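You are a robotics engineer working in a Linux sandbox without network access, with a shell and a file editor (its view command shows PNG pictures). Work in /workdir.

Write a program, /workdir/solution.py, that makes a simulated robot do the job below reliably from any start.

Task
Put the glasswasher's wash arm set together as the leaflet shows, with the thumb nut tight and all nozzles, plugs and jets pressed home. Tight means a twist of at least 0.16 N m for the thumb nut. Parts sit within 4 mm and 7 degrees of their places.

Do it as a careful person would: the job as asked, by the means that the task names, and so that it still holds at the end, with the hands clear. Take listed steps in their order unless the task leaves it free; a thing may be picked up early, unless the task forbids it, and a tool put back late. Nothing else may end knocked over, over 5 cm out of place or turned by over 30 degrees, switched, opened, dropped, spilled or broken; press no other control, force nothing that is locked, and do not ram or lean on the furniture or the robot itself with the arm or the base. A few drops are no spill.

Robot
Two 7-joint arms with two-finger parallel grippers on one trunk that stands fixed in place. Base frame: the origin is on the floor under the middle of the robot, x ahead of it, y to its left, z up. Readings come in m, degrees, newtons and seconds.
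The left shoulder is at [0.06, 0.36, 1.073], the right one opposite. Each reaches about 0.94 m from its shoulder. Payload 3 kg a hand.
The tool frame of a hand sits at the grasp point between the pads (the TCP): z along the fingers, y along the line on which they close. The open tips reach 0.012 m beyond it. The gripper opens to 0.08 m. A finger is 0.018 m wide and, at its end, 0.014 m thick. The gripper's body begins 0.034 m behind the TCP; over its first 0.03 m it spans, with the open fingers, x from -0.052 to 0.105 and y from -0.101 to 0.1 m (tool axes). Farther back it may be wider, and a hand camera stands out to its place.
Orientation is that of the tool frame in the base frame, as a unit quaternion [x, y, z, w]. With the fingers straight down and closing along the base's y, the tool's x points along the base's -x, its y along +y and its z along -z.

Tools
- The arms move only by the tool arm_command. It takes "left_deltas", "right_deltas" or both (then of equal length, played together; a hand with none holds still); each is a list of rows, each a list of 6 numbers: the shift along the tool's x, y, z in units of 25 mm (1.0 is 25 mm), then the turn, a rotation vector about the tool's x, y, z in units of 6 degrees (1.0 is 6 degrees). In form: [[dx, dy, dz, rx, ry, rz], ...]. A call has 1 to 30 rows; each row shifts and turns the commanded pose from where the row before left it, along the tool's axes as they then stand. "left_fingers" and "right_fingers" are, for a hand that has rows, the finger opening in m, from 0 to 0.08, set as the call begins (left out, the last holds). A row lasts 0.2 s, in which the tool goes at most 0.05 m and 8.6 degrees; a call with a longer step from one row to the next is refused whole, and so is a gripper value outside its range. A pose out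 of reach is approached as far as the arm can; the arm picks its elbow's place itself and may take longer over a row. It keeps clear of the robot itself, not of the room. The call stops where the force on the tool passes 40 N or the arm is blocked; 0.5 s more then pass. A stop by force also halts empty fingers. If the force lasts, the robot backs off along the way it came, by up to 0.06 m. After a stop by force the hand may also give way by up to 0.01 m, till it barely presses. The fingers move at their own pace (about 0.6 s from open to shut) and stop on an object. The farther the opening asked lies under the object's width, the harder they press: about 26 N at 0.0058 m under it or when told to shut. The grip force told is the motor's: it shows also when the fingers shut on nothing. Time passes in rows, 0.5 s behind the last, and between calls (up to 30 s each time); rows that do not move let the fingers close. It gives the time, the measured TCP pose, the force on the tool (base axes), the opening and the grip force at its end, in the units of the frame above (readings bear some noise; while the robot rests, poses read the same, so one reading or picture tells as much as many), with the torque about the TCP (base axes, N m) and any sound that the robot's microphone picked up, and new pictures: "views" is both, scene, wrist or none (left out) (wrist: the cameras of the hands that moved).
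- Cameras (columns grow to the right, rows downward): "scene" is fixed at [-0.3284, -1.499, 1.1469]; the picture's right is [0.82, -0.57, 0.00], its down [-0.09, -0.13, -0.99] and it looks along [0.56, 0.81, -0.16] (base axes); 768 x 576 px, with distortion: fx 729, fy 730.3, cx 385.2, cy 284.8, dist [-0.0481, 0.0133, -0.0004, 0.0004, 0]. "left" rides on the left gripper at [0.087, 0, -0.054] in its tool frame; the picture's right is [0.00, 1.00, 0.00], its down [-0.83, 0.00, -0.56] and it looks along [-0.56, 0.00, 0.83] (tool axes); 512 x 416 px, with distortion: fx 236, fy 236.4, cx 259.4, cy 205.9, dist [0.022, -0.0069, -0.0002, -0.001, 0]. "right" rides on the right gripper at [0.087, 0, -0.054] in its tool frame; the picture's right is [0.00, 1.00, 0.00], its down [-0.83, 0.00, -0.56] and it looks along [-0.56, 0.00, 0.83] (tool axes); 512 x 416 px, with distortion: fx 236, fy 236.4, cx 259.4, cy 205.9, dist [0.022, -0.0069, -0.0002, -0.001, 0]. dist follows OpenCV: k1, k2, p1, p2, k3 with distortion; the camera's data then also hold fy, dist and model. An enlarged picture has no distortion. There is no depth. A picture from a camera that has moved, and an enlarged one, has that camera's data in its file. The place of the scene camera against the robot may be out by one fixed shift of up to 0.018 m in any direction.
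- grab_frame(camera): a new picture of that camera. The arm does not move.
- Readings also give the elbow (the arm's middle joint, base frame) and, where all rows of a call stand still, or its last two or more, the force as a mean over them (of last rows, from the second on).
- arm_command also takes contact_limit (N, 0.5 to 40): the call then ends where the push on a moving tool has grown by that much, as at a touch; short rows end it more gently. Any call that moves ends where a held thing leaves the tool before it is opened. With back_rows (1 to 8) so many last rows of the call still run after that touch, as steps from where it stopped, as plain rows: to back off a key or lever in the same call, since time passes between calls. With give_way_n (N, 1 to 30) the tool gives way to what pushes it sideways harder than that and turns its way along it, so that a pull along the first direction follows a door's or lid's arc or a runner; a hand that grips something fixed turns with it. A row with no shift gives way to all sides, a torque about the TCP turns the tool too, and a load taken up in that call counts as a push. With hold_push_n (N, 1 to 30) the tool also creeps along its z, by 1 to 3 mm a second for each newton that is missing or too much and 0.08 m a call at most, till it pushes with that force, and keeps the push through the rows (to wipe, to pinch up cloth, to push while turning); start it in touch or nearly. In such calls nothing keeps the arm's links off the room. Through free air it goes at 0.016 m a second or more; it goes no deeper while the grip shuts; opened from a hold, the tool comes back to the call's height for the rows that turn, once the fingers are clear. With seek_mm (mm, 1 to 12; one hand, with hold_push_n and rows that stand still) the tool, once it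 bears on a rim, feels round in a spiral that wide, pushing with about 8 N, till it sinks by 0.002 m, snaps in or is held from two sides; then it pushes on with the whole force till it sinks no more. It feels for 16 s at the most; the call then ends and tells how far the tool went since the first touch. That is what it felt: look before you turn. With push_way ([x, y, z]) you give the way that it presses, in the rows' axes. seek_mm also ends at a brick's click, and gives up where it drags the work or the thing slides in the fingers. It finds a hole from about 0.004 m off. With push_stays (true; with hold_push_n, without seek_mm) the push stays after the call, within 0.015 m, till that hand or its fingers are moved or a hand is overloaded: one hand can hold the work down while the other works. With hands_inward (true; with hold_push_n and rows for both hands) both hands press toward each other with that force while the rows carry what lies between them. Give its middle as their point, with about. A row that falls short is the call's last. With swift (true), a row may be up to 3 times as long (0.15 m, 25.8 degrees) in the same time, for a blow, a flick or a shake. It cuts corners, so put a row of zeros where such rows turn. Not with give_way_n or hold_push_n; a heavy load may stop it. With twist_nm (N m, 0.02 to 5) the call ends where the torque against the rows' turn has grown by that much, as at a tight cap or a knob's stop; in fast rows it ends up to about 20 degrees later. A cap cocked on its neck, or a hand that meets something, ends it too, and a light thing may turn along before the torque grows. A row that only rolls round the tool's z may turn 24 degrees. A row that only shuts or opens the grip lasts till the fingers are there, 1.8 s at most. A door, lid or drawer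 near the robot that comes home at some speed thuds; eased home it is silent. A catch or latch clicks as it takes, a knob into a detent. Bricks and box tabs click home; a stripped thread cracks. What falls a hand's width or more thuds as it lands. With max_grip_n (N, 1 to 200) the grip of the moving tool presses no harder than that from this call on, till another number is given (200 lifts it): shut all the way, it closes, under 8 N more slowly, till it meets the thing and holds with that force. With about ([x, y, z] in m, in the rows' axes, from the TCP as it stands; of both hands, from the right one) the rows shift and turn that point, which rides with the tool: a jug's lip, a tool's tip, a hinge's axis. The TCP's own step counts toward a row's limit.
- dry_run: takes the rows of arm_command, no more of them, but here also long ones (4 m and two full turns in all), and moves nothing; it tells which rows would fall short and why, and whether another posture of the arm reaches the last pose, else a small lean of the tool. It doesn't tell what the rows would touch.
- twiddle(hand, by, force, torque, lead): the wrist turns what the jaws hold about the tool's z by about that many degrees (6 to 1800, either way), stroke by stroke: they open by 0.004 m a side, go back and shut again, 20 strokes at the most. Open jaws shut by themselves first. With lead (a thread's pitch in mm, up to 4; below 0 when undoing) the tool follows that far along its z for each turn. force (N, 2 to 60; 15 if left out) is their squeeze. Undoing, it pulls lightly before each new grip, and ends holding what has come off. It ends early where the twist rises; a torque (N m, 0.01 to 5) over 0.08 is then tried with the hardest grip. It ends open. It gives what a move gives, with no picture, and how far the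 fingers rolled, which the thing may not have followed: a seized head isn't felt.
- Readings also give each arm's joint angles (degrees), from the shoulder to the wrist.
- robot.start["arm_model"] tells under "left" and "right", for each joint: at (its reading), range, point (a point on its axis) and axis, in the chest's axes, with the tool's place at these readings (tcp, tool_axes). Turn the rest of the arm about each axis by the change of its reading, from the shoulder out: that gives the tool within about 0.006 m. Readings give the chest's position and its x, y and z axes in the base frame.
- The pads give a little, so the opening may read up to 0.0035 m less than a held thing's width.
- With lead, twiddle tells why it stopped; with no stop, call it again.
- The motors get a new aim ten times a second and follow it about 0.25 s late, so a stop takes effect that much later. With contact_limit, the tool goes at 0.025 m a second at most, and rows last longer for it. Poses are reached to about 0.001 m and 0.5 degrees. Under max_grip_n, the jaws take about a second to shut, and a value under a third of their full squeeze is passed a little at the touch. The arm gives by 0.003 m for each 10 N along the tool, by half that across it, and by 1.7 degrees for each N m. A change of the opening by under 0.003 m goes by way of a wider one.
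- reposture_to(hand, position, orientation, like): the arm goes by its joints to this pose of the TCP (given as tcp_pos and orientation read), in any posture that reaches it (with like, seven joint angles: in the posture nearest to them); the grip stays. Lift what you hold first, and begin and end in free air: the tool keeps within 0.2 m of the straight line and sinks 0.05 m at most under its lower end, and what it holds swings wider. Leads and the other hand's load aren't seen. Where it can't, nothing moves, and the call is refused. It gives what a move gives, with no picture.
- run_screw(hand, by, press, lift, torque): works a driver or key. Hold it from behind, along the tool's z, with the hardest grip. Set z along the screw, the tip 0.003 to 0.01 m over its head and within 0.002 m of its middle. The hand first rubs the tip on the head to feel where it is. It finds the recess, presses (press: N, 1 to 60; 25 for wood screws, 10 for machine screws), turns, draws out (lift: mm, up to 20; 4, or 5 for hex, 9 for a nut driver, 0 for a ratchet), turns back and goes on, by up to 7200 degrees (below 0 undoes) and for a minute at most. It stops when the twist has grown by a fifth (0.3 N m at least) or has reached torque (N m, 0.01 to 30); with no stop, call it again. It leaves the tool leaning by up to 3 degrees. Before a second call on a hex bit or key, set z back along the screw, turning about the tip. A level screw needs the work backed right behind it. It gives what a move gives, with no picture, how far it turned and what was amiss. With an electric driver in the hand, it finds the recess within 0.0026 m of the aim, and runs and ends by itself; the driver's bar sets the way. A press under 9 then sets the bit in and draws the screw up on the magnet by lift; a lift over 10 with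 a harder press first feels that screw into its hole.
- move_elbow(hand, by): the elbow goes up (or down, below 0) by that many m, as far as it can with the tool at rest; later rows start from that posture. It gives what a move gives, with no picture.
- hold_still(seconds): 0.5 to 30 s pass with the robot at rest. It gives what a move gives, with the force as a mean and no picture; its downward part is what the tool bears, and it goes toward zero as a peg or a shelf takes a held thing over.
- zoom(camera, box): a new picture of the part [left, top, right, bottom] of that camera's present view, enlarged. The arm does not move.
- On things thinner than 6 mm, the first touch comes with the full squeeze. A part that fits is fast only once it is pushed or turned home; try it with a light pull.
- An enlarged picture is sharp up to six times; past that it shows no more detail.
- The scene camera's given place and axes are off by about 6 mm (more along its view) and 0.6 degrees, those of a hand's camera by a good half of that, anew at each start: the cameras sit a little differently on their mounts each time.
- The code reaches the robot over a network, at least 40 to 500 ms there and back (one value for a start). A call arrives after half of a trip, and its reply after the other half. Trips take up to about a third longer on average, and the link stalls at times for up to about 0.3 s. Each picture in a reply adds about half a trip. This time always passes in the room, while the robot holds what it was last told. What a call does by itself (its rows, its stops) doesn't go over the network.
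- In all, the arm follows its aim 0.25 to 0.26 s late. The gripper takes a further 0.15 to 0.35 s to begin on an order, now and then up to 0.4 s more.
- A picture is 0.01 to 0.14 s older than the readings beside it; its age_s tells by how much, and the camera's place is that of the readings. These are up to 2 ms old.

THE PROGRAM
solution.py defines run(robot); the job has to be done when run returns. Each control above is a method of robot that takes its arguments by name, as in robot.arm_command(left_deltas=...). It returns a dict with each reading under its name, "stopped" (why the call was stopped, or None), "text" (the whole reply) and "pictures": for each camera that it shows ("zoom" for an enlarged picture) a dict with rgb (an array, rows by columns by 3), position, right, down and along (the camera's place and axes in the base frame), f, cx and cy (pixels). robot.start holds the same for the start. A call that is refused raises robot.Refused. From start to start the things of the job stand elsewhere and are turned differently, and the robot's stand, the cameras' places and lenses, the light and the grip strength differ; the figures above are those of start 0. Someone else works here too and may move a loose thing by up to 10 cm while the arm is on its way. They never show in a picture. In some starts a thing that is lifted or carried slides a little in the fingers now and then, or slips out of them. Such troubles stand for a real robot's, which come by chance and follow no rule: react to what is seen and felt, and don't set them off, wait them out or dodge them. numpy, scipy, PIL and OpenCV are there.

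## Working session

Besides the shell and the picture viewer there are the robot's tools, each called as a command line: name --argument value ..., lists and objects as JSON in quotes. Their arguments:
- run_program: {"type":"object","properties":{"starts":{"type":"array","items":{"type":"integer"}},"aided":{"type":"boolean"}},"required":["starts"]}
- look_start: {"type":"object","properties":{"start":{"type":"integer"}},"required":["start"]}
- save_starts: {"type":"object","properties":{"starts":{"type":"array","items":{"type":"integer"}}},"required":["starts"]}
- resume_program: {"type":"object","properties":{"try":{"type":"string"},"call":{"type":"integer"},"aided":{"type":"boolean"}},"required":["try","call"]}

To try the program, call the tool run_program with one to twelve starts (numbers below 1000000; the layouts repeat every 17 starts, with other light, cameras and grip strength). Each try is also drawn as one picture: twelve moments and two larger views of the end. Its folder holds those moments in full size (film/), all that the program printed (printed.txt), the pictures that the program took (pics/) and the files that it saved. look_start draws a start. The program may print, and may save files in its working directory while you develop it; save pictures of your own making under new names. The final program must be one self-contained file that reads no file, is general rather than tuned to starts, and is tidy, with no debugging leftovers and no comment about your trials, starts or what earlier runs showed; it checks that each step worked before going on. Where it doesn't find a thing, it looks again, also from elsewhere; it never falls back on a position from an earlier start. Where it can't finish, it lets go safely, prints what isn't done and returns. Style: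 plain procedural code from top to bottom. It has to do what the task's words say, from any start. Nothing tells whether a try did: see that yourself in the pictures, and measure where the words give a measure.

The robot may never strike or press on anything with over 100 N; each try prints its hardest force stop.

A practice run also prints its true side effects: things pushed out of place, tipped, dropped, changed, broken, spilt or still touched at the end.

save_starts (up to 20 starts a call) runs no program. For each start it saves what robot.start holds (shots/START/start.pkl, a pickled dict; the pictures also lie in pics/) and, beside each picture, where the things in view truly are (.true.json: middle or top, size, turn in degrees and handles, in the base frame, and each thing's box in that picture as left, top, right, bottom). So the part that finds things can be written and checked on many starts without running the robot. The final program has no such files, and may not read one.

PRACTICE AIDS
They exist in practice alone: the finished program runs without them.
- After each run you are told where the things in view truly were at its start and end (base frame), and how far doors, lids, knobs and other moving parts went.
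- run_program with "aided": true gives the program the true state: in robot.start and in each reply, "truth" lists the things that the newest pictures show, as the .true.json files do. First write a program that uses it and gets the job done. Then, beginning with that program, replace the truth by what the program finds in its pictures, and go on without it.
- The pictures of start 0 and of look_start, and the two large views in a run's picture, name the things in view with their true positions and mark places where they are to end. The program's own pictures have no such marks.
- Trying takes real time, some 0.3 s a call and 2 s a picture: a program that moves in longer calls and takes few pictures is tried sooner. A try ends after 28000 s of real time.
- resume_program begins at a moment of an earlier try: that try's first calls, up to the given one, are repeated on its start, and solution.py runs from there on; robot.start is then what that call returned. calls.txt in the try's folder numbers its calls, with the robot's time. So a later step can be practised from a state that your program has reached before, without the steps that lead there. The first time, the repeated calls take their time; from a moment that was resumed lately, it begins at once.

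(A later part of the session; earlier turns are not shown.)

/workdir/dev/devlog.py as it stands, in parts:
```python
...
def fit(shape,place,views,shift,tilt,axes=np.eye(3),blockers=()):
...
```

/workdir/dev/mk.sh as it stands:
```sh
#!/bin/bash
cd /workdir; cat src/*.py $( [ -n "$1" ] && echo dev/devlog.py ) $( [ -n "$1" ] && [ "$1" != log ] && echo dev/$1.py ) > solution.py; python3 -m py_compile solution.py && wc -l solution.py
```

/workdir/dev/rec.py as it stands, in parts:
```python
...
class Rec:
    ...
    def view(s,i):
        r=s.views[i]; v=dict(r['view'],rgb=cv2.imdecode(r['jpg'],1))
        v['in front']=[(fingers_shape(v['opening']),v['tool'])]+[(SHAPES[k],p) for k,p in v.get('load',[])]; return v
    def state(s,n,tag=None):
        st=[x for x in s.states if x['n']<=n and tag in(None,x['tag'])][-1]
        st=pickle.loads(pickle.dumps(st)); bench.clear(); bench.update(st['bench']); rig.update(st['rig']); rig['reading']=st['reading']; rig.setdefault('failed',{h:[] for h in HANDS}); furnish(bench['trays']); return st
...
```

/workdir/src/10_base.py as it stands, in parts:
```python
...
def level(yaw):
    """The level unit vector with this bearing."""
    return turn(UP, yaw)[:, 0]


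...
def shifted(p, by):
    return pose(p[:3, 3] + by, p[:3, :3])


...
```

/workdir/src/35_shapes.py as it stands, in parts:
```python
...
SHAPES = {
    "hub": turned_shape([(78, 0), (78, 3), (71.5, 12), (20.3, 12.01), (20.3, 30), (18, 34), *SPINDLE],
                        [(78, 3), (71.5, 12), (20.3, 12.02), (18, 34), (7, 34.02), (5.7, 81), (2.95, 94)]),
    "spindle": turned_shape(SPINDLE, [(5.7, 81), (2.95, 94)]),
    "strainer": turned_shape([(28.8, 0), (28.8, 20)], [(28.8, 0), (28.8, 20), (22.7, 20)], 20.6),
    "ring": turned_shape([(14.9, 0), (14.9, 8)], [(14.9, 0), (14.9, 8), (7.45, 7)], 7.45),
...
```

```bash
cd /workdir; cat src/80_handle.py
```

```text
# ---------------------------------------------------------------- taking parts up and putting them down

def outline_points(kind, place):
    """The points of a part that a picture of it should take in. Of an arm, that is its middle."""
    return apply(place, corners_of(np.clip(bounds(kind), -0.065, 0.065)[None]))


def held_place(hand):
    return tcp(hand) @ load_of(hand)["in hand"]


def hole_support(kind, place, views):
    return edge_support(dict(SHAPES[kind], lines=[]), place, views)


def examine_turned(thing, view):
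    """The pose of a loose part other than an arm, and the support for it."""
    kind, expected, middle = thing["kind"], thing["place"], middle_of(thing)
    starts, spread, blockers = [(0.0, expected)], (6, 6, 0), others_near(thing)
    if kind in PEGS or attitude(expected) != "upright":
        seen = patches(view, kind, [other for other in standing() if other.get("on")])
        patch = min(seen, key=lambda patch: np.linalg.norm(patch["point"] - middle), default=None)
        if patch is None or np.linalg.norm(patch["point"] - middle) > 0.03:
            lose(thing)
        poses, spread = resting_poses(kind, [patch]), (2, 2, 0)
        starts = [entry for entry in poses if attitude(entry[1]) != "lying"]
        starts += [entry for entry in poses if attitude(entry[1]) == "lying"][:3]
    fits = []
    for agreement, start in starts:
        swivel = 8 * (attitude(start) == "lying")
        place, support = fit(SHAPES[kind], start, [view], spread, (0, 0, swivel), blockers=blockers)
        fits.append((support + agreement + 0.08 * (start[:3, 2] @ expected[:3, 2]), place, support))
    _, place, support = max(fits, key=first)
    leaning, better = fit(SHAPES[kind], place, [view], (2, 2, 3), (11, 11, 0), blockers=blockers)
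    return (leaning, better) if better > support + 0.12 else (place, support)


def examine(thing, views):
    """Finds how a loose thing really rests, from close views. Tells whether that is much as expected."""
    kind, expected = thing["kind"], thing["place"]
    if kind in ARMS:
        place, support = fit(SHAPES[kind], expected, views, 6, (8, 2.5, 2.5), expected[:3, :3], others_near(thing))
        seen = support > 0.55 and (on_its_side(thing) or hole_support(kind, place, views) > 0.3)
    else:
        place, support = examine_turned(thing, views[0])
        seen = support > 0.4
    if not seen or colour_match(kind, place, views[0]) < 0.8:
        lose(thing)
    thing["place"] = place
    return distance(place, expected) < 8 * MM and angle_between(place[:3, 2], expected[:3, 2]) < 15


def inspect_side(arm):
    """Looks across an arm that lies on its side, to see which way its holes face."""
    kind, middle, points = arm["kind"], middle_of(arm), obstacles()
    views = []
    for side in (-90, 90):
        tools = [pose(middle + 0.09 * UP, hand_rotation(bearing(arm["place"][:3, 0]) + side + skew, pitch))
                 for pitch in (0, 15, -15) for skew in (0, -20, 20)]
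        cost, tool, hand = min(((*easiest(hand, tools, 0.08, points), hand) for hand in HANDS), key=first)
        if np.isfinite(cost):
            travel(hand, tool, 0.08)
            views.append(look(hand, apply(arm["place"], [[-0.11, 0, 0], [0.11, 0, 0]])))
    if not views:
        raise Trouble(f"the {kind} is out of reach")
    flat = rolled(kind, arm["place"], -roll_of(arm["place"]))
    fits = []
    for roll in (90, -90, 35, -35):
        start = rested(kind, middle, rolled(kind, flat, roll)[:3, :3])
        place, support = fit(SHAPES[kind], start, views, (7, 7, 3), (8, 2, 2), flat[:3, :3])
        holes = hole_support(kind, place, views)
        fits.append((support + 0.5 * (holes - 0.4) * (holes > 0), place))
    sure, arm["place"] = max(fits, key=first)
    arm["inspected"] = True
    if sure < 0.5:
        lose(arm)


def descend(hand, tool):
    """Lowers the open fingers round a thing."""
    ease_down(hand, tool, (30, 24))
    for pace, limit in ((6, 5), (2, 4)):
        move(hand, tool, pace=pace * MM, rest=1, contact_limit=limit)
        if tcp(hand)[2, 3] < tool[2, 3] + 3.5 * MM:
            return
    fail_at(hand, tool, "the fingers met something on their way down")


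def topple(arm):
    """Tips an arm that lies on its side onto its back, so that its holes face up."""
    _, hand, start, end = best_topple(arm)
    was = arm["place"]
    travel(hand, shifted(start, 0.055 * UP), TOPPLE_OPENING)
    examine(arm, [look(hand, outline_points(arm["kind"], was), 0.018)])
    start, end = (shifted(tool, (arm["place"] - was)[:3, 3] * [1, 1, 0]) for tool in (start, end))
    descend(hand, start)
    move(hand, end, pace=2 * MM, rest=2, contact_limit=6)
    lift_hand(hand, 0.05)
    forget(arm)
    survey()


def clamped(thing, tool):
    """Where the flat pads bring a thing as they shut: midway between them, with its axis along them."""
    across, middle = tool[:3, 1], middle_of(thing)
    axis = thing["place"][:3, 0 if thing["kind"] in ARMS else 2]
    squared = turn_between(axis, axis - across * (axis @ across) * (abs(axis @ across) < 0.6))
    return pose(middle + across * ((tool[:3, 3] - middle) @ across), squared) @ shifted(thing["place"], -middle)


def take(hand, thing, tool):
    """Looks at a thing from above the planned grip, and takes it up if it rests as expected."""
    kind, was = thing["kind"], thing["place"]
    travel(hand, shifted(tool, 0.055 * UP), span(thing, tool) + SPARE_OPENING)
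    views = [look(hand, outline_points(kind, was), 0.018)]
    if not examine(thing, views):
        return
    planned = shifted(tool, (thing["place"] - was)[:3, 3])
    options = [option for _, tools in grasps(thing, False) for option in tools]
    tool = min(options, key=lambda option: np.linalg.norm((option - planned)[:3] * [1, 1, 1, 20]))
    if np.isinf(effort(hand, tool, span(thing, tool) + SPARE_OPENING, obstacles(but=thing))):
        return
    descend(hand, tool)
    if kind in ARMS:
        examine(thing, views + [look(hand, outline_points(kind, thing["place"]))])
    grip = set_fingers(hand, 0)
    view = look(hand, outline_points(kind, thing["place"]), 6 * MM)
    spreads = ((0.7, 1, 0.7), (10, 0.7, 1.5)) if kind in ARMS else ((1.5, 0.8, 0.4), 2)
    axes = turn(UP, bearing(view["tool"][:3, 1]) - 90)
    place, support = fit(SHAPES[kind], clamped(thing, view["tool"]), [view], *spreads, axes)
    if not 0.7 * min(span(thing, tool), width_of(kind)) < grip < span(thing, tool) + 3 * MM:
        let_go(hand)
        forget(thing)
        fail_at(hand, tool, f"the fingers did not get hold of the {kind}")
    thing.update({"held": hand, "grip": grip, "in hand": inverse(view["tool"]) @ place, "support": support})
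    lift_hand(hand, 0.035 if place[2, 3] < bench["table"] + 0.03 else 0.07)
    check_hold(hand)


def look_with_load(hand, points, margin=8 * MM):
    """A view of the hand's load and these points. Notes it if the load has slid in the fingers."""
    check_hold(hand)
    thing = load_of(hand)
    view = look(hand, np.vstack([outline_points(thing["kind"], held_place(hand)), points]), margin)
    shape, start = view["in front"].pop()
    place, support = fit(shape, start, [view], 0.4, (0.3, 0.7, 0.3), view["tool"][:3, :3])
    if support < thing["support"] - 0.1:
        slid, better = fit(shape, start, [view], (6, 0.5, 8), (3, 20, 1), view["tool"][:3, :3])
        if better > support + 0.1:
            place, thing["support"] = slid, better
    thing["in hand"] = inverse(view["tool"]) @ place
    view["in front"].append((shape, place))
    return view


def let_go(hand, lift=0.06):
    """Opens the fingers a little and lifts the hand."""
    move(hand, rig["aim"][hand], rest=1, fingers=opening(hand) + SPARE_OPENING)
    if load_of(hand):
        load_of(hand)["held"] = None
    lift_hand(hand, lift)


def put_down(hand):
    """Puts the hand's load on a free spot, turned as near as may be to the way it is wanted."""
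    check_hold(hand)
    thing = load_of(hand)
    tool, place = best_resting_place(hand, thing)
    travel(hand, shifted(tool, 0.04 * UP))
    move(hand, shifted(tool, 8 * MM * UP), pace=8 * MM, contact_limit=6)
    move(hand, shifted(tool, -2 * MM * UP), pace=1 * MM, rest=1, contact_limit=2.5)
    thing.update(place=place, moves=thing.get("moves", 0) + 1)
    let_go(hand)


def withdraw():
    """Lifts the hands clear and puts down what they hold. A load that is held fast is left where it is."""
    for hand in HANDS:
        thing = load_of(hand)
        if tcp(hand)[2, 3] < bench["table"] + 0.15 and lift_hand(hand, 0.05, contact_limit=12) and thing:
            let_go(hand)
            forget(thing)
    for hand in filter(load_of, HANDS):
        put_down(hand)


def track_arm(hand, arm, point):
    """Looks at a mounted arm round this point, notes how far it has turned and returns its pose."""
    view = look_with_load(hand, [point], 0.04) if load_of(hand) else look(hand, [point], 0.045)
    return follow_arm(arm, view, 12, 2)


def spin_arms(degrees):
    """Turns the mounted arms on the spindle, with one of them loose between the open fingers."""
    wash, points = mounted("wash arm")[0], obstacles()
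    home = wash["place"]
    shares = np.linspace(0, 1, int(abs(degrees) / 5) + 2)
    spins = [home @ pose(rotation=turn(UP, share * degrees)) @ inverse(home) for share in shares]
    best = (np.inf, None, None, None)
    free_hands = [hand for hand in HANDS if not load_of(hand)]
    for arm, hand in itertools.product([wash, *mounted("rinse arm")], free_hands):
        radius, tips = (0.113, 0.005) if arm is wash else (0.083, 0.004)
        for end, facing, pitch in itertools.product((0, 180), (0, 180), (0, 15, -15)):
            tools = [spin @ arm["place"] @ pinch(radius * level(end), hand_rotation(facing, pitch), tips) for spin in spins]
            cost = abs(pitch) / 15 + max(strain(hand, tool) for tool in tools)
            cost += effort(hand, tools[0], width_of(arm["kind"]) + SPARE_OPENING, points, best[0] - cost)
            best = min(best, (cost, hand, arm, tools), key=first)
    cost, hand, arm, tools = best
    if not np.isfinite(cost):
        raise Trouble("the arms cannot be turned")
    travel(hand, shifted(tools[0], 0.05 * UP), width_of(arm["kind"]) + SPARE_OPENING)
    track_arm(hand, arm, tools[0][:3, 3])
    tools = [wash["place"] @ inverse(home) @ tool for tool in tools]
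    descend(hand, tools[0])
    set_fingers(hand, width_of(arm["kind"]) + 3 * MM)
    stopped = move(hand, *tools[1:], rest=3)
    let_go(hand)
    if stopped:
        fail_at(hand, tools[0], "the hand was stopped while turning the arms")
    put_at(wash, wash["place"] @ pose(rotation=turn(UP, degrees)))
    track_arm(hand, arm, tools[-1][:3, 3])
```

```bash
cd /workdir; cat src/85_mount.py; cat dev/devlog.py
```

```text
# ---------------------------------------------------------------- putting parts on the spindle

def tool_for(thing, place, lift=0.0):
    """The tool pose that holds the load this far above a place."""
    return shifted(place, lift * UP) @ inverse(thing["in hand"])


def sight_spindle(hand, base, seat):
    """Looks at the hand's load and the spindle together. Returns the load's seat as that picture has it."""
    hub = things_of("hub")[0]
    in_saddle = base["kind"] == "wash arm"
    spindle = apply(hub["place"], [0.06 * UP, SPINDLE_TOP * UP])
    view = look_with_load(hand, spindle, 0.03 if in_saddle else 8 * MM)
    start = pose([*seat[:2, 3], hub["place"][2, 3]])
    place, support = fit(SHAPES["spindle"], start, [view], (5, 5, 0), 0, blockers=others_near(hub))
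    if support < 0.4 or distance(place, hub["place"]) > 5 * MM:
        raise Trouble("the hub is not where it was")
    yaw = bearing(base["place"][:3, 0])
    spun = bearing(follow_arm(base, view, 12, 2)[:3, 0]) - yaw if in_saddle else 0
    return pose([*place[:2, 3], seat[2, 3]], turn(UP, spun) @ seat[:3, :3])


def over_spindle(hand, base, seat):
    """Brings the hand's load just above the spindle's tip. Returns its seat as the camera has it."""
    thing = load_of(hand)
    clear = bench["table"] + SPINDLE_TOP - seat[2, 3]
    hover = tool_for(thing, seat, clear + 0.022)
    hides_spindle = thing["kind"] in (*ARMS, "strainer")
    aside = 0.045 * hides_spindle * hover[:3, 1] * np.sign((shoulder(hand) - hover[:3, 3]) @ hover[:3, 1])
    travel(hand, shifted(hover, aside))
    seat = sight_spindle(hand, base, seat)
    ease_down(hand, tool_for(thing, seat, clear), (20, 16, 12, 8))
    if hides_spindle:
        look_with_load(hand, [seat[:3, 3] + clear * UP])
    else:
        seat = sight_spindle(hand, base, seat)
    ease_down(hand, tool_for(thing, seat, clear), (5, 3))
    return seat


def slide_down(hand, seat):
    """Lowers the load along the spindle, giving way to the side where it rubs."""
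    thing = load_of(hand)
    lift = release_lift(thing, seat)
    goal = tool_for(thing, seat, lift or -1 * MM)
    for limit in (5, 10, 12, 12):
        move(hand, goal, pace=4 * MM, rest=1, contact_limit=limit)
        check_hold(hand)
        if tcp(hand)[2, 3] < goal[2, 3] + 3 * MM:
            return
        goal = pose([*(tcp(hand)[:2, 3] + force(hand)[:2] / 7 * MM), goal[2, 3]], goal[:3, :3])
    if held_place(hand)[2, 3] > bench["table"] + SPINDLE_SHOULDER - 3 * MM:
        raise Trouble(f"the {thing['kind']} caught on the spindle")


def height_over_seat(kind, seat, view):
    """How far above its seat a part sits on the spindle, or None if it is not to be seen there."""
    blockers = others_near({"place": seat})
    fits = []
    for rise in np.arange(0, bench["table"] + SPINDLE_TOP - seat[2, 3], 6 * MM):
        tilt = (2, 2, 8 * (kind in ARMS))
        fits.append(fit(SHAPES[kind], shifted(seat, rise * UP), [view], (1.5, 1.5, 3), tilt, seat[:3, :3], blockers))
        if fits[0][1] > 0.7:
            break
    place, support = max(fits, key=second)
    return (place - seat)[2, 3] if support > 0.5 else None


def slide_on(hand, base, seat):
    """Puts the strainer, a ring or an arm on the spindle. One that slips on the way may have landed there, too."""
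    thing = load_of(hand)
    kind = thing["kind"]
    try:
        aim = over_spindle(hand, base, seat)
        seat = pose(seat[:3, 3], aim[:3, :3])
        slide_down(hand, aim)
    except Trouble:
        if load_of(hand):
            raise
    let_go(hand, 0.07)
    forget(thing)
    rise = height_over_seat(kind, seat, look(hand, outline_points(kind, seat), 0.02))
    if rise is None:
        yaw = bearing(seat[:3, 3] - shoulder(hand)) - 45 * SIDE[hand]
        travel(hand, pose(things_of("hub")[0]["place"][:3, 3] + 0.15 * UP, hand_rotation(yaw)), 0.08)
        rise = height_over_seat(kind, seat, look(hand, outline_points(kind, seat), 0.02))
    if rise is None:
        raise Trouble(f"the {kind} is not on the spindle")
    if rise < 3.5 * MM:
        bench["things"].append({"kind": kind, "place": seat, "on": base, "home": True})
    else:
        bench["things"].append({"kind": kind, "place": shifted(seat, rise * UP)})


def start_nut(hand, base, seat):
    """Sets the thumb nut on the spindle and turns it until its thread has caught."""
    nut = load_of(hand)
    aim = over_spindle(hand, base, seat)
    if not fit_to_mount(nut):
        raise Trouble("the thumb nut has turned in the fingers")
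    axis = [float(v) for v in nut["in hand"][:3, 3]]
    move(hand, tool_for(nut, aim, 4 * MM), pace=1.5 * MM, rest=1, contact_limit=3)
    call("arm_command", **{hand + "_deltas": [[0, 0, 0, 0, 0, NUT_START_TURN / 90]] * 15}, hold_push_n=4, about=axis)
    rig["aim"][hand] = tcp(hand)
    height = held_place(hand)[2, 3]
    if height > bench["table"] + SPINDLE_TOP - 3 * MM:
        raise Trouble("the thumb nut did not find the spindle")
    nut.update(on=base, place=pose([*seat[:2, 3], max(height, seat[2, 3])]))
    let_go(hand, 0.03)


def tighten_nut():
    """Runs the thumb nut down until it is tight, and feels whether its top is then as low as it should be."""
    nut, hub = mounted("nut")[0], things_of("hub")[0]
    axis = hub["place"][:3, 3]
    hand = min(HANDS, key=lambda hand: np.linalg.norm(shoulder(hand) - axis))
    rotation = hand_rotation(bearing(axis - shoulder(hand)) - 45 * SIDE[hand])
    tool = pinch(axis, rotation, nut["place"][2, 3] + 7 * MM)
    travel(hand, shifted(tool, 0.04 * UP), 0.048)
    ease_down(hand, tool, (30, 20, 10, 0))
    if set_fingers(hand, width_of("nut") - 6 * MM) < width_of("nut") - 4 * MM:
        let_go(hand)
        lose(nut)
    for _ in range(6):
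        stopped = call("twiddle", hand=hand, by=1500, force=20, torque=0.25, lead=1.25)["stopped"]
        if stopped:
            break
    rig["aim"][hand] = tcp(hand)
    hub["measured"] = False
    lift_hand(hand, 0.04)
    seat = shifted(hub["place"], STACK[-1][1] * MM * UP)
    top = pinch(axis, rotation, seat[2, 3] + bounds("nut")[1, 2])
    move(hand, shifted(top, 0.016 * UP), rest=3, fingers=0)
    rise = feel_height(hand, top, 6 * MM)
    nut["place"] = shifted(seat, rise * UP)
    if "twist" not in str(stopped) or rise > 2.5 * MM:
        raise Trouble("the thumb nut is not tight")
    nut["home"] = True


# ---------------------------------------------------------------- putting pegs into their holes

def peg_over_hole(hand, arm, hole, tilt):
    """Looks at the held peg and the hole. Returns the arm's pose, and the peg's foot and the camera as seen from the hole."""
    view = look_with_load(hand, [apply(arm["place"], hole)], 0.025)
    place = follow_arm(arm, view, 4, tilt)
    points = [(view["tool"] @ load_of(hand)["in hand"])[:3, 3], view["camera"][:3, 3]]
    return (place, *(apply(inverse(place), points) - hole))


def press_in(hand):
    """Pushes down, harder if need be, until a peg snaps in, and then eases off. Tells whether it did snap."""
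    snaps = rig["snaps"]
    for newtons in (12, 17):
        if rig["snaps"] == snaps:
            push_down(hand, newtons)
    push_down(hand, 2)
    return rig["snaps"] > snaps


def peg_height(hand, peg):
    """How far a peg in its hole stands proud of its seat. One that is not in its hole is given up."""
    kind, arm = peg["kind"], peg["on"]
    view = look(hand, outline_points(kind, peg["place"]), 0.03)
    seat = follow_arm(arm, view, 8, 2) @ inverse(arm["place"]) @ peg["place"]
    place, _ = fit(SHAPES[kind], shifted(seat, 2 * MM * UP), [view], (0.5, 0.5, 5), 0, blockers=others_near(peg))
    if colour_match(kind, place, view) < 1:
        lose(peg)
    return (place - seat)[2, 3]


def insert(hand, arm, seat):
    """Sets a peg into its hole and presses it home. After a miss it aims nearer to or farther from the camera."""
    peg = load_of(hand)
    kind, stem = peg["kind"], stem_of(peg["kind"])
    on_arm = inverse(arm["place"]) @ seat
    hole = on_arm[:3, 3] + stem * UP
    travel(hand, tool_for(peg, seat, stem + 0.035))
    place = track_arm(hand, arm, apply(arm["place"], hole))
    snaps = rig["snaps"]
    for depth in (0, 0, 1.3, -1.3, 2.6, -2.6):
        offset = depth * MM * level(bearing(tcp(hand)[:3, 1]) - 90)
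        ease_down(hand, shifted(tool_for(peg, place @ on_arm, stem), offset), (16, 12, 8, 4))
        aim = shifted(peg_over_hole(hand, arm, hole, 1.5)[0] @ on_arm, offset)
        ease_down(hand, tool_for(peg, aim, stem), (2.5,))
        move(hand, tool_for(peg, aim, -8 * MM), pace=1.5 * MM, contact_limit=3)
        push_down(hand, 4)
        _, foot, eye = peg_over_hole(hand, arm, hole, 4)
        miss = np.linalg.norm(foot[:2])
        entered = foot[2] < -1.5 * MM and miss < 3 * MM
        centred = miss < 1.3 * MM and angle_between(eye, UP) < 70
        if rig["snaps"] > snaps or ((entered or centred) and press_in(hand)) or (entered and foot[2] < -4 * MM):
            break
        move(hand, tool_for(peg, aim, stem + 0.02), pace=5 * MM)
        place = track_arm(hand, arm, apply(arm["place"], hole))
    else:
        fail_at(hand, tool_for(peg, seat), f"the {kind} did not go into its hole")
    let_go(hand, 0.05)
    peg.update(on=arm, place=arm["place"] @ on_arm)
    peg["home"] = peg_height(hand, peg) < 2 * MM and rig["snaps"] > snaps


def press_home(peg):
    """Presses a peg that stands in its hole home with the tips of the shut fingers."""
    def planner():
        crown, points = apply(peg["place"], bounds(peg["kind"])[1, 2] * UP), obstacles(but=peg)
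        tools = [pinch(crown, hand_rotation(yaw), crown[2] + 3.5 * MM) for yaw in YAWS]
        return min(((*easiest(hand, tools, 0.0, points), hand) for hand in HANDS), key=first)

    (cost, tool, hand), spin = best_spin(planner)
    if spin:
        spin_arms(spin)
        cost, tool, hand = planner()
    if not np.isfinite(cost):
        raise Trouble(f"a {peg['kind']} is out of reach")
    travel(hand, shifted(tool, 0.045 * UP), 0.0)
    was = peg["place"]
    track_arm(hand, peg["on"], was[:3, 3])
    tool = peg["place"] @ inverse(was) @ tool
    ease_down(hand, tool, (14, 8))
    move(hand, shifted(tool, -0.014 * UP), pace=2 * MM, contact_limit=3)
    snapped = press_in(hand)
    move(hand, shifted(tool, 0.04 * UP), pace=0.012, rest=1)
    if peg_height(hand, peg) > (3 if snapped else 2) * MM:
        raise Trouble(f"a {peg['kind']} is not pressed home")
    peg["home"] = True


# ---------------------------------------------------------------- the job

def next_part(kind):
    """The loose part to take next: those that stand upright and near the hub come first."""
    if not loose(kind):
        if mounted("wash arm"):
            spin_arms(35)
        raise Trouble(f"no loose {kind} is to be seen")
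    hub = things_of("hub")[0]["place"]
    return min(loose(kind), key=lambda thing: distance(thing["place"], hub) + (attitude(thing["place"]) != "upright"))


def fetch(thing):
    """One move toward having a thing in hand: a closer look, tipping it over, turning the arms away or taking it up."""
    if on_its_side(thing) and not thing.get("inspected"):
        return inspect_side(thing)
    if on_its_side(thing) and best_topple(thing)[0] < 8:
        return topple(thing)
    for direct in (True, False):
        (cost, hand, tool), spin = best_spin(lambda: best_grasp(thing, direct))
        if cost < (12 + 6 * thing.get("moves", 0) if direct else np.inf):
            return spin_arms(spin) if spin else take(hand, thing, tool)
    raise Trouble(f"the {thing['kind']} cannot be gripped where it is")


def bring(hand):
    """One move toward fitting the hand's load. A part that cannot be fitted as it is held is laid down afresh."""
    thing = load_of(hand)
    (cost, base, seat), spin = best_spin(lambda: best_seat(hand, thing, obstacles()))
    if not np.isfinite(cost):
        put_down(hand)
    elif spin:
        spin_arms(spin)
    elif thing["kind"] in PEGS:
        insert(hand, base, seat)
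    elif thing["kind"] == "nut":
        start_nut(hand, base, seat)
    else:
        slide_on(hand, base, seat)


def finished(kind):
    return [thing for thing in mounted(kind) if thing.get("home")]


def add_part(kind, count):
    """Works on until this many parts of a kind are fitted."""
    for _ in range(16):
        holding = [hand for hand in HANDS if load_of(hand)]
        unfinished = [thing for thing in mounted(kind) if not thing.get("home")]
        if len(finished(kind)) >= count:
            return
        if not any(hub.get("measured") for hub in things_of("hub")):
            measure_hub()
        elif holding:
            bring(holding[0])
        elif not unfinished:
            fetch(next_part(kind))
        elif kind == "nut":
            tighten_nut()
        else:
            press_home(unfinished[0])
    raise Trouble(f"the {kind} could not be brought to its place")


def persist(step, *arguments):
    """Does a step. After a trouble it empties the hands, looks the bench over and has another go."""
    for attempt in range(7):
        try:
            if attempt:
                withdraw()
                survey()
            return step(*arguments)
        except (Trouble, rig["robot"].Refused) as trouble:
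            print(f"Trouble: {trouble}.")
    raise Trouble("too many attempts have failed")


def assemble():
    """Follows the leaflet: the stack on the spindle from the bottom up, then nozzles, plugs and jets."""
    get_ready()
    persist(survey)
    persist(feel_table)
    order = [kind for kind, _ in STACK] + [kind for kind in PEGS for _ in range(COUNTS[kind])]
    for index, kind in enumerate(order):
        persist(add_part, kind, order[:index + 1].count(kind))


def stand_clear():
    """Leaves both hands empty and away from the work. Where no free spot is found, a load is set straight down."""
    try:
        withdraw()
    except (Trouble, rig["robot"].Refused):
        for hand in filter(load_of, HANDS):
            move(hand, shifted(tcp(hand), (bench["table"] - tcp(hand)[2, 3]) * UP), pace=5 * MM, contact_limit=3)
            let_go(hand)
    for hand in HANDS:
        try:
            park(hand)
        except (Trouble, rig["robot"].Refused) as trouble:
            print(f"Trouble: {trouble}.")


def run(robot):
    rig.update(robot=robot, reading=robot.start, correction={}, lens={}, mount={}, white={}, snaps=0,
               failed={hand: [] for hand in HANDS})
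    bench.update(things=[], surveys=0)
    call("hold_still", seconds=0.5)
    rig["aim"] = {hand: tcp(hand) for hand in HANDS}
    try:
        assemble()
        print("The wash arm set is together.")
    except (Trouble, robot.Refused) as trouble:
        left = [f"{count - len(finished(kind))} x {kind}" for kind, count in COUNTS.items()
                if kind != "hub" and len(finished(kind)) < count]
        print(f"Stopped: {trouble}. Not fitted: {', '.join(left)}.")
    if "table" in bench:
        stand_clear()
# ---- dev logging
import pickle as _pk, time as _tm, sys as _sy, traceback as _tb
_LOG=open('log.txt','w'); _REC=open('rec.pkl','wb'); _N=[0]; _V=[0]; _DEPTH=[0]; _TRUTH=[None]
def _fmt(x):
    if isinstance(x,dict) and 'kind' in x: return f"<{x['kind']} {np.round(x['place'][:3,3]*1000,1).tolist()}>"
    if isinstance(x,np.ndarray) and x.shape==(4,4): return f"P{np.round(x[:3,3]*1000,1).tolist()}z{np.round(x[:3,2],3).tolist()}y{bearing(x[:3,0]):.1f}"
    if isinstance(x,np.ndarray): return str(np.round(x,4).tolist()) if x.size<10 else f'arr{x.shape}'
    if isinstance(x,(float,np.floating)): return str(round(float(x),4))
    if isinstance(x,dict): return f"v{x.get('id','?')}"
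    if isinstance(x,(list,tuple)): return '('+', '.join(map(_fmt,x[:6]))+')'
    return str(x)
def dbg(*a): print(' '*_DEPTH[0]+' '.join(map(_fmt,a)),file=_LOG,flush=True)
def _rec(**k): _pk.dump(dict(k,n=_N[0]),_REC); _REC.flush()
_call=call; _CAP=1000; _OVER=[]; _WALL={}; _T0=_tm.time()
class _Stop(Exception): pass
_go=go
def go(hand,goal,fingers=None):
    if angle_between(goal[:3,2],-UP)>38:
        try:
            r=rig['robot'].dry_run(**{hand+'_deltas':rows_of(path(hand,rig['aim'][hand],[goal],.1,20))[:30]})
            dbg('DRY',hand,goal,'outward',goal[:2,2]@unit((goal[:3,3]-shoulder(hand))[:2]),{k:v for k,v in r.items() if k!='pictures'}.items().__repr__()[:600])
        except Exception as e: dbg('DRY refused',e)
    return _go(hand,goal,fingers)
def call(control,**a):
    if _N[0]>_CAP and not _OVER: _OVER.append(1); raise _Stop()
    w0=_tm.time()
    try: r=_call(control,**a)
    except Exception as e:
        dbg('REFUSED',control,e); raise
    _N[0]+=1; _WALL[control]=_WALL.get(control,np.zeros(2))+[1,_tm.time()-w0]
    if r.get('truth'): _TRUTH[0]=r['truth']
    if control in('zoom','grab_frame'): return r
    extra=[l for l in r['text'].split('\n') if not l.startswith(('left_','right_','chest','time_s','left joints','right joints'))]
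    hs=[h for h in HANDS if h+'_deltas' in a or a.get('hand')==h] or HANDS
    o=' '.join(f"{k.replace('left_','').replace('right_','').replace('deltas','n')}={len(v) if k.endswith('deltas') else _fmt(v)}" for k,v in a.items())
    s=f"#{_N[0]} t={r.get('time_s')} {control.replace('arm_command','')} {o} "
    if control!='dry_run':
      for h in hs: s+=f"| {h[0]} p{np.round(np.array(r[h+'_tcp_pos'])*1000,1).tolist()} F{r[h+'_ft_force']} T{r[h+'_torque']} w{r[h+'_grip_width']*1000:.1f} g{r[h+'_finger_force']} q{[round(x) for x in r[h+'_joint angles']]}"
    dbg(s, r.get('stopped') or '', *extra)
    return r
def _keep_view(v):
    if 'id' not in v:
        _V[0]+=1; v['id']=_V[0]
        meta={k:x for k,x in v.items() if k not in('rgb','smooth','edges','hsv','in front')}
        meta['opening']=opening(v['hand']); meta['load']=[(next(k for k in SHAPES if SHAPES[k] is b),q) for b,q in v['in front'][1:]]
        _rec(what='view',view=meta,truth=_TRUTH[0],jpg=cv2.imencode('.jpg',np.clip(v['rgb'],0,255).astype('u1'),[1,96,cv2.IMWRITE_JPEG_SAMPLING_FACTOR,cv2.IMWRITE_JPEG_SAMPLING_FACTOR_444])[1])
    return v
def _wrap_view(f):
    def g(*a,**k): return _keep_view(f(*a,**k))
    return g
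look=_wrap_view(look); look_over=_wrap_view(look_over); look_wide=_wrap_view(look_wide)
_fit=fit
def fit(shape,place,views,shift,tilt,axes=np.eye(3),blockers=()):
    p,s=_fit(shape,place,views,shift,tilt,axes,blockers)
    kind=next((k for k in SHAPES if SHAPES[k] is shape),'other'); who=_sy._getframe(1).f_code.co_name
    if who.startswith('<'): who=_sy._getframe(2).f_code.co_name
    ids=[v.get('id') for v in views]
    _rec(what='fit',kind=kind,who=who,start=place,place=p,support=s,ids=ids,shift=shift,tilt=tilt,axes=axes,blockers=[(next((k for k in SHAPES if SHAPES[k] is b),None),q) for b,q in blockers])
    if not _QUIET[0]:
        t=''
        if _TRUTH[0] and kind!='other':
            m=middle_of(dict(kind=kind,place=p)); c=[x for x in _TRUTH[0] if _NAMES.get(x['name'])==kind and 'centre' in x]
            if c:
                e=min((m-x['centre'] for x in c),key=np.linalg.norm)*1000
                t=f"err{np.round(e,1).tolist()}" if np.linalg.norm(e)<30 else 'err?'
        dbg(f"fit {who} {kind} v{ids} s={s:.2f} d{np.round((p-place)[:3,3]*1000,1).tolist()} r{np.round(rotation_vector(p[:3,:3]@place[:3,:3].T),1).tolist()} {t}")
    return p,s
_NAMES={'spindle hub':'hub','intake strainer':'strainer','bearing ring':'ring','wash arm':'wash arm','rinse arm':'rinse arm','thumb nut':'nut','wash nozzle':'nozzle','flushing plug':'plug','rinse jet':'jet'}
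_QUIET=[0]
def _state(tag): _rec(what='state',tag=tag,bench={k:v for k,v in bench.items() if k not in('fixed','leaflet')},rig={k:v for k,v in rig.items() if k not in('robot','reading','lens')},reading={k:v for k,v in rig['reading'].items() if k!='pictures'})
def _trace(name,quiet=False,state=False):
    f=globals()[name]
    def g(*a,**k):
        if state: _state(name)
        if not quiet: dbg('>',name,*a)
        _DEPTH[0]+=1; _QUIET[0]+=quiet; t=_tm.process_time()
        try: r=f(*a,**k)
        except Trouble as e:
            if not hasattr(e,'seen'): e.seen=1; dbg('!! TROUBLE',name,e)
            raise
        finally: _DEPTH[0]-=1; _QUIET[0]-=quiet
        if r is not None or quiet: dbg('<',name,r if name not in('views_from_above',) else '',f'{_tm.process_time()-t:.1f}s')
        if name=='recognise':
            for th in bench['things']: dbg('  ',th,th['place'][:3,2],'on' if th.get('on') else '')
        return r
    globals()[name]=g
for _n in 'calibrate survey feel_table feel_height measure_hub examine inspect_side take put_down withdraw spin_arms slide_on start_nut tighten_nut insert press_home peg_over_hole press_in peg_height height_over_seat add_part topple'.split():
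    if _n in globals(): _trace(_n,state=_n in('put_down','insert','take','press_home','examine','slide_on','height_over_seat','peg_height','measure_hub','start_nut','topple','spin_arms'))
for _n in 'recognise best_spin best_resting_place'.split(): _trace(_n,quiet=True,state=True)
_run=run
def run(robot):
    try: _run(robot)
    except _Stop: print('dev cap reached')
    except BaseException:
        dbg(_tb.format_exc()); raise
    finally:
        _state('end'); dbg('calls',_N[0],'views',_V[0],'cpu',_tm.process_time(),'wall',_tm.time()-_T0,'rss',__import__('resource').getrusage(0).ru_maxrss//1000,str({k:np.round(v).tolist() for k,v in _WALL.items()}))
```

```bash
cd /workdir; cat dev/t.py | head -60; cat dev/rec.py; ls runs | tail -8
```

```text
from rec import *
for s in (0,6):
    R=Rec('010',s)
    for f in R.fits:
        if f['who'] not in('over_spindle','seat_error','measure_hub'): continue
        st=R.state(f['n']); V=[R.view(i) for i in f['ids']]; v=V[-1]; hub=things_of('hub')[0]
        tr=next((t['centre'] for t in R.views[f['ids'][-1]]['truth'] if t['name']=='spindle hub'),None)
        B=[(SHAPES[k],p) for k,p in f['blockers']]
        if f['who']=='over_spindle':
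            ih=[g for g in R.fits if g['ids']==f['ids'] and g['who']=='see_in_hand'][-1]
            v['in front'].append((SHAPES[ih['kind']],ih['place'])); B=[b for b in B if b[0] is not SHAPES[ih['kind']] or distance(b[1],ih['place'])>.005]
            if ih['kind'] in('ring','nut'):
                p,sup=fit(SHAPES['spindle'],f['start'],[v],(5,5,0),0,blockers=B)
                n=len(visible_edges(SHAPES['spindle'],p,v,B)[0])
                far=max(fit(SHAPES['spindle'],shifted(f['start'],d),[v],(5,5,0),0,blockers=B)[1] for d in([0,.02,0],[.02,0,0],[-.02,0,0],[0,-.02,0]))
                print(s,f['ids'],ih['kind'],'hub',round(f['support'],2),(f['place'][:2,3]-tr[:2])*1000,'spindle',round(sup,2),n,(p[:2,3]-tr[:2])*1000,'false',round(far,2))
        elif f['who']=='measure_hub':
            p,sup=fit(SHAPES['hub'],f['start'],V,(6,6,0),0,blockers=B); print(s,f['ids'],'measure',round(f['support'],2),round(sup,2),(p[:2,3]-tr[:2])*1000)
        elif f['kind']!='nut':
            seat=shifted(f['start'],-2*MM*UP); things=bench['things']; bench['things']=[dict(kind=k,place=p) for k,p in f['blockers']]
            r=height_over_seat(f['kind'],seat,v); o=f"{s} {f['ids']} {f['kind']} rise {r and round(r*1000,1)} old s {f['support']:.2f}"
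            nxt={'strainer':('ring',34),'ring':('wash arm',42) if seat[2,3]<.79 else None,'wash arm':('rinse arm',58),'rinse arm':('ring',72)}[f['kind']]
            if nxt:
                bench['things'].append(dict(kind=f['kind'],place=seat)); r=height_over_seat(nxt[0],pose([*seat[:2,3],bench['table']+nxt[1]*MM],seat[:3,:3]@turn(UP,90)),v); o+=f' | false {nxt[0]} {r}'
            print(o)
from off import *
class Rec:
    def __init__(s,run,start):
        s.views={}; s.fits=[]; s.states=[]; s.truth={}
        with open(f'/workdir/runs/{run}_start{start}/rec.pkl','rb') as f:
            while True:
                try: r=pickle.load(f)
                except Exception: break
                if r['what']=='view': s.views[r['view']['id']]=r
                elif r['what']=='fit': s.fits.append(r)
                else: s.states.append(r)
    def view(s,i):
        r=s.views[i]; v=dict(r['view'],rgb=cv2.imdecode(r['jpg'],1))
        v['in front']=[(fingers_shape(v['opening']),v['tool'])]+[(SHAPES[k],p) for k,p in v.get('load',[])]; return v
    def state(s,n,tag=None):
        st=[x for x in s.states if x['n']<=n and tag in(None,x['tag'])][-1]
        st=pickle.loads(pickle.dumps(st)); bench.clear(); bench.update(st['bench']); rig.update(st['rig']); rig['reading']=st['reading']; rig.setdefault('failed',{h:[] for h in HANDS}); furnish(bench['trays']); return st
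    def fits_of(s,i): return [f for f in s.fits if f['ids'] and f['ids'][-1]==i or (len(f['ids'])>1 and i in f['ids'])]
    def pic(s,i,scale=1,last=True,plain=False):
        v=s.view(i); F=[f for f in s.fits_of(i) if f['kind']!='other']
        if last: F=list({f['kind']:f for f in F}.values())
        return draw(v,[] if plain else [(SHAPES[f['kind']],f['place']) for f in F],scale=scale*512/v['rgb'].shape[1],text=f"v{i} #{s.views[i]['n']} "+' '.join(f"{f['kind']} {f['support']:.2f}" for f in F))
if __name__=='__main__':
    # rec.py RUN START ids cols scale [plain]
    R=Rec(sys.argv[1],sys.argv[2]); ids=[]
    for p in sys.argv[3].split(','):
        a,*b=map(int,p.split('-')); ids+=range(a,(b or [a])[0]+1)
    show([R.pic(i,float(sys.argv[5]) if len(sys.argv)>5 else 1,plain=len(sys.argv)>6) for i in ids],int(sys.argv[4]) if len(sys.argv)>4 else 3)
006_start8
007_start0
008_start0
009_start0
009_start17
009_start34
010_start0
010_start6
```

```bash
cd /workdir; dev/mk.sh log; cat dev/off.py; cd dev; cat > t2.py <<'E'
from rec import *
FOOT=dict(SHAPES['hub'],rims=SHAPES['hub']['rims'][:2],profile=SHAPES['hub']['profile'])
for s in (0,6):
    R=Rec('010',s)
    for f in R.fits:
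        if f['who']!='measure_hub': continue
        st=R.state(f['n']); V=[R.view(i) for i in f['ids']]
        B=[(SHAPES[k],p) for k,p in f['blockers']]
        for v in V:
          for name,S in(('hub',SHAPES['hub']),('foot',FOOT)):
            good=fit(S,f['place'],[v],(3,3,0),0,blockers=B)[1]
            far=[fit(S,shifted(f['place'],d*level(a)),[v],(3,3,0),0,blockers=B)[1] for d in(.012,.03,.06) for a in(0,90,180,270)]
            print(s,name,round(good,2),np.round(far,2))
E
python3 t2.py
```

```text
2223 solution.py
import pickle,glob,sys,os,time
for _f in sorted(glob.glob('/workdir/src/*.py')): exec(compile(open(_f).read(),_f,'exec'))
np.set_printoptions(suppress=True,linewidth=200,precision=3)
def dbg(*a): print(*[np.round(x,4).tolist() if isinstance(x,np.ndarray) else round(float(x),4) if isinstance(x,(float,np.floating)) else x for x in a])
def keep(*a,**k): pass
def load(d): return pickle.load(open(glob.glob(f'/workdir/runs/{d}')[0]+'/log.pkl','rb'))
def draw(view,items,gamma=0.7,scale=1,blockers=(),text=None):
    im=(255*(view['rgb']/255.)**gamma).astype('u1')
    im=cv2.resize(im,None,fx=scale,fy=scale,interpolation=cv2.INTER_CUBIC if scale>1 else cv2.INTER_AREA)
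    for n,(shape,place) in enumerate(items):
        pts,_=visible_edges(shape,place,view,blockers)
        for u in (project(view,pts)+.5)*scale-.5: cv2.circle(im,tuple((u*16).astype(int)),14,[(255,0,255),(255,255,0),(0,255,255)][n%3],-1,cv2.LINE_AA,4)
    im=im[::-1,::-1].copy()
    if text: cv2.putText(im,text,(4,14),0,0.5,(255,0,0),1,cv2.LINE_AA)
    return im
def show(ims,cols=3,name='s'):
    ims=list(ims); H=max(i.shape[0] for i in ims); W=max(i.shape[1] for i in ims)
    ims=[np.pad(i,((0,H-i.shape[0]),(0,W-i.shape[1]),(0,0))) for i in ims]
    while len(ims)%cols: ims.append(np.zeros_like(ims[0]))
    cv2.imwrite(f'/workdir/pics/{name}.png',np.vstack([np.hstack(ims[i:i+cols]) for i in range(0,len(ims),cols)])[...,::-1])
0 hub 0.77 [0.29 0.25 0.29 0.32 0.16 0.18 0.17 0.16 0.13 0.15 0.19 0.18]
0 foot 0.73 [0.27 0.25 0.27 0.42 0.13 0.14 0.16 0.15 0.17 0.19 0.21 0.22]
0 hub 0.81 [0.26 0.27 0.23 0.27 0.22 0.18 0.18 0.27 0.26 0.13 0.16 0.26]
0 foot 0.79 [0.24 0.27 0.22 0.25 0.21 0.18 0.17 0.29 0.2  0.15 0.22 0.29]
0 hub 0.69 [0.26 0.28 0.29 0.23 0.15 0.26 0.18 0.16 0.17 0.17 0.13 0.17]
0 foot 0.7 [0.27 0.28 0.27 0.39 0.13 0.2  0.23 0.15 0.17 0.14 0.13 0.14]
0 hub 0.75 [0.27 0.31 0.22 0.26 0.24 0.17 0.18 0.23 0.29 0.16 0.15 0.31]
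0 foot 0.76 [0.27 0.31 0.23 0.22 0.18 0.19 0.14 0.21 0.19 0.17 0.2  0.32]
0 hub 0.62 [0.35 0.37 0.34 0.43 0.26 0.26 0.33 0.24 0.17 0.17 0.33 0.28]
0 foot 0.62 [0.35 0.29 0.22 0.42 0.26 0.29 0.34 0.27 0.2  0.24 0.44 0.21]
0 hub 0.64 [0.38 0.37 0.35 0.35 0.34 0.32 0.23 0.37 0.4  0.27 0.33 0.36]
0 foot 0.63 [0.35 0.37 0.3  0.33 0.35 0.31 0.28 0.35 0.36 0.29 0.33 0.38]
0 hub 0.59 [0.29 0.36 0.29 0.35 0.34 0.27 0.26 0.21 0.34 0.33 0.22 0.22]
0 foot 0.6 [0.35 0.33 0.3  0.36 0.36 0.31 0.27 0.24 0.35 0.35 0.24 0.23]
0 hub 0.68 [0.39 0.32 0.38 0.34 0.27 0.23 0.31 0.31 0.24 0.22 0.3  0.28]
0 foot 0.68 [0.3  0.32 0.4  0.31 0.28 0.26 0.24 0.29 0.21 0.2  0.28 0.33]
6 hub 0.8 [0.23 0.22 0.21 0.27 0.21 0.24 0.16 0.17 0.21 0.25 0.17 0.19]
6 foot 0.77 [0.22 0.21 0.22 0.27 0.2  0.25 0.15 0.16 0.21 0.24 0.22 0.17]
6 hub 0.76 [0.32 0.25 0.3  0.25 0.15 0.14 0.2  0.17 0.15 0.14 0.2  0.18]
6 foot 0.71 [0.33 0.27 0.28 0.27 0.14 0.15 0.2  0.21 0.19 0.19 0.22 0.16]
6 hub 0.58 [0.35 0.3  0.26 0.29 0.21 0.24 0.23 0.14 0.14 0.17 0.22 0.14]
6 foot 0.53 [0.36 0.28 0.22 0.27 0.19 0.27 0.2  0.12 0.13 0.17 0.22 0.18]
6 hub 0.74 [0.23 0.23 0.29 0.26 0.22 0.13 0.18 0.25 0.23 0.15 0.19 0.26]
6 foot 0.74 [0.26 0.2  0.3  0.25 0.21 0.17 0.18 0.22 0.22 0.14 0.19 0.28]
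```

```bash
cd /workdir; ls runs; cat runs/010_start0/printed.txt | tail -20; ls runs/010_start0
```

```text
002_start0
003_start0
004_start0
004_start1
004_start2
005_start0
005_start1
005_start2
006_start0
006_start1
006_start13
006_start2
006_start3
006_start4
006_start5
006_start7
006_start8
007_start0
008_start0
009_start0
009_start17
009_start34
010_start0
010_start6
Trouble: the ring caught on the spindle.
Trouble: the wash arm caught on the spindle.
solution.py:828: RuntimeWarning: Mean of empty slice.
  return np.argwhere(mask).mean(axis=0)[::-1]
numpy/_core/_methods.py:136: RuntimeWarning: invalid value encountered in divide
  ret = um.true_divide(
solution.py:812: RuntimeWarning: invalid value encountered in cast
  corners = cv2.convexHull(np.round(project(view, body) * 16).astype(np.int32))
Trouble: the hub is not where it was.
Trouble: the rinse arm has slipped out of the fingers.
The ring may not be seated.
Trouble: the jet did not go into its hole.
Trouble: the jet did not go into its hole.
Trouble: the jet did not go into its hole.
Trouble: the jet did not go into its hole.
Trouble: the jet did not go into its hole.
Trouble: the jet did not go into its hole.
Trouble: the jet did not go into its hole.
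The wash arm set is together.
calls.txt
film
film.png
log.txt
pics
printed.txt
rec.pkl
solution.py
```

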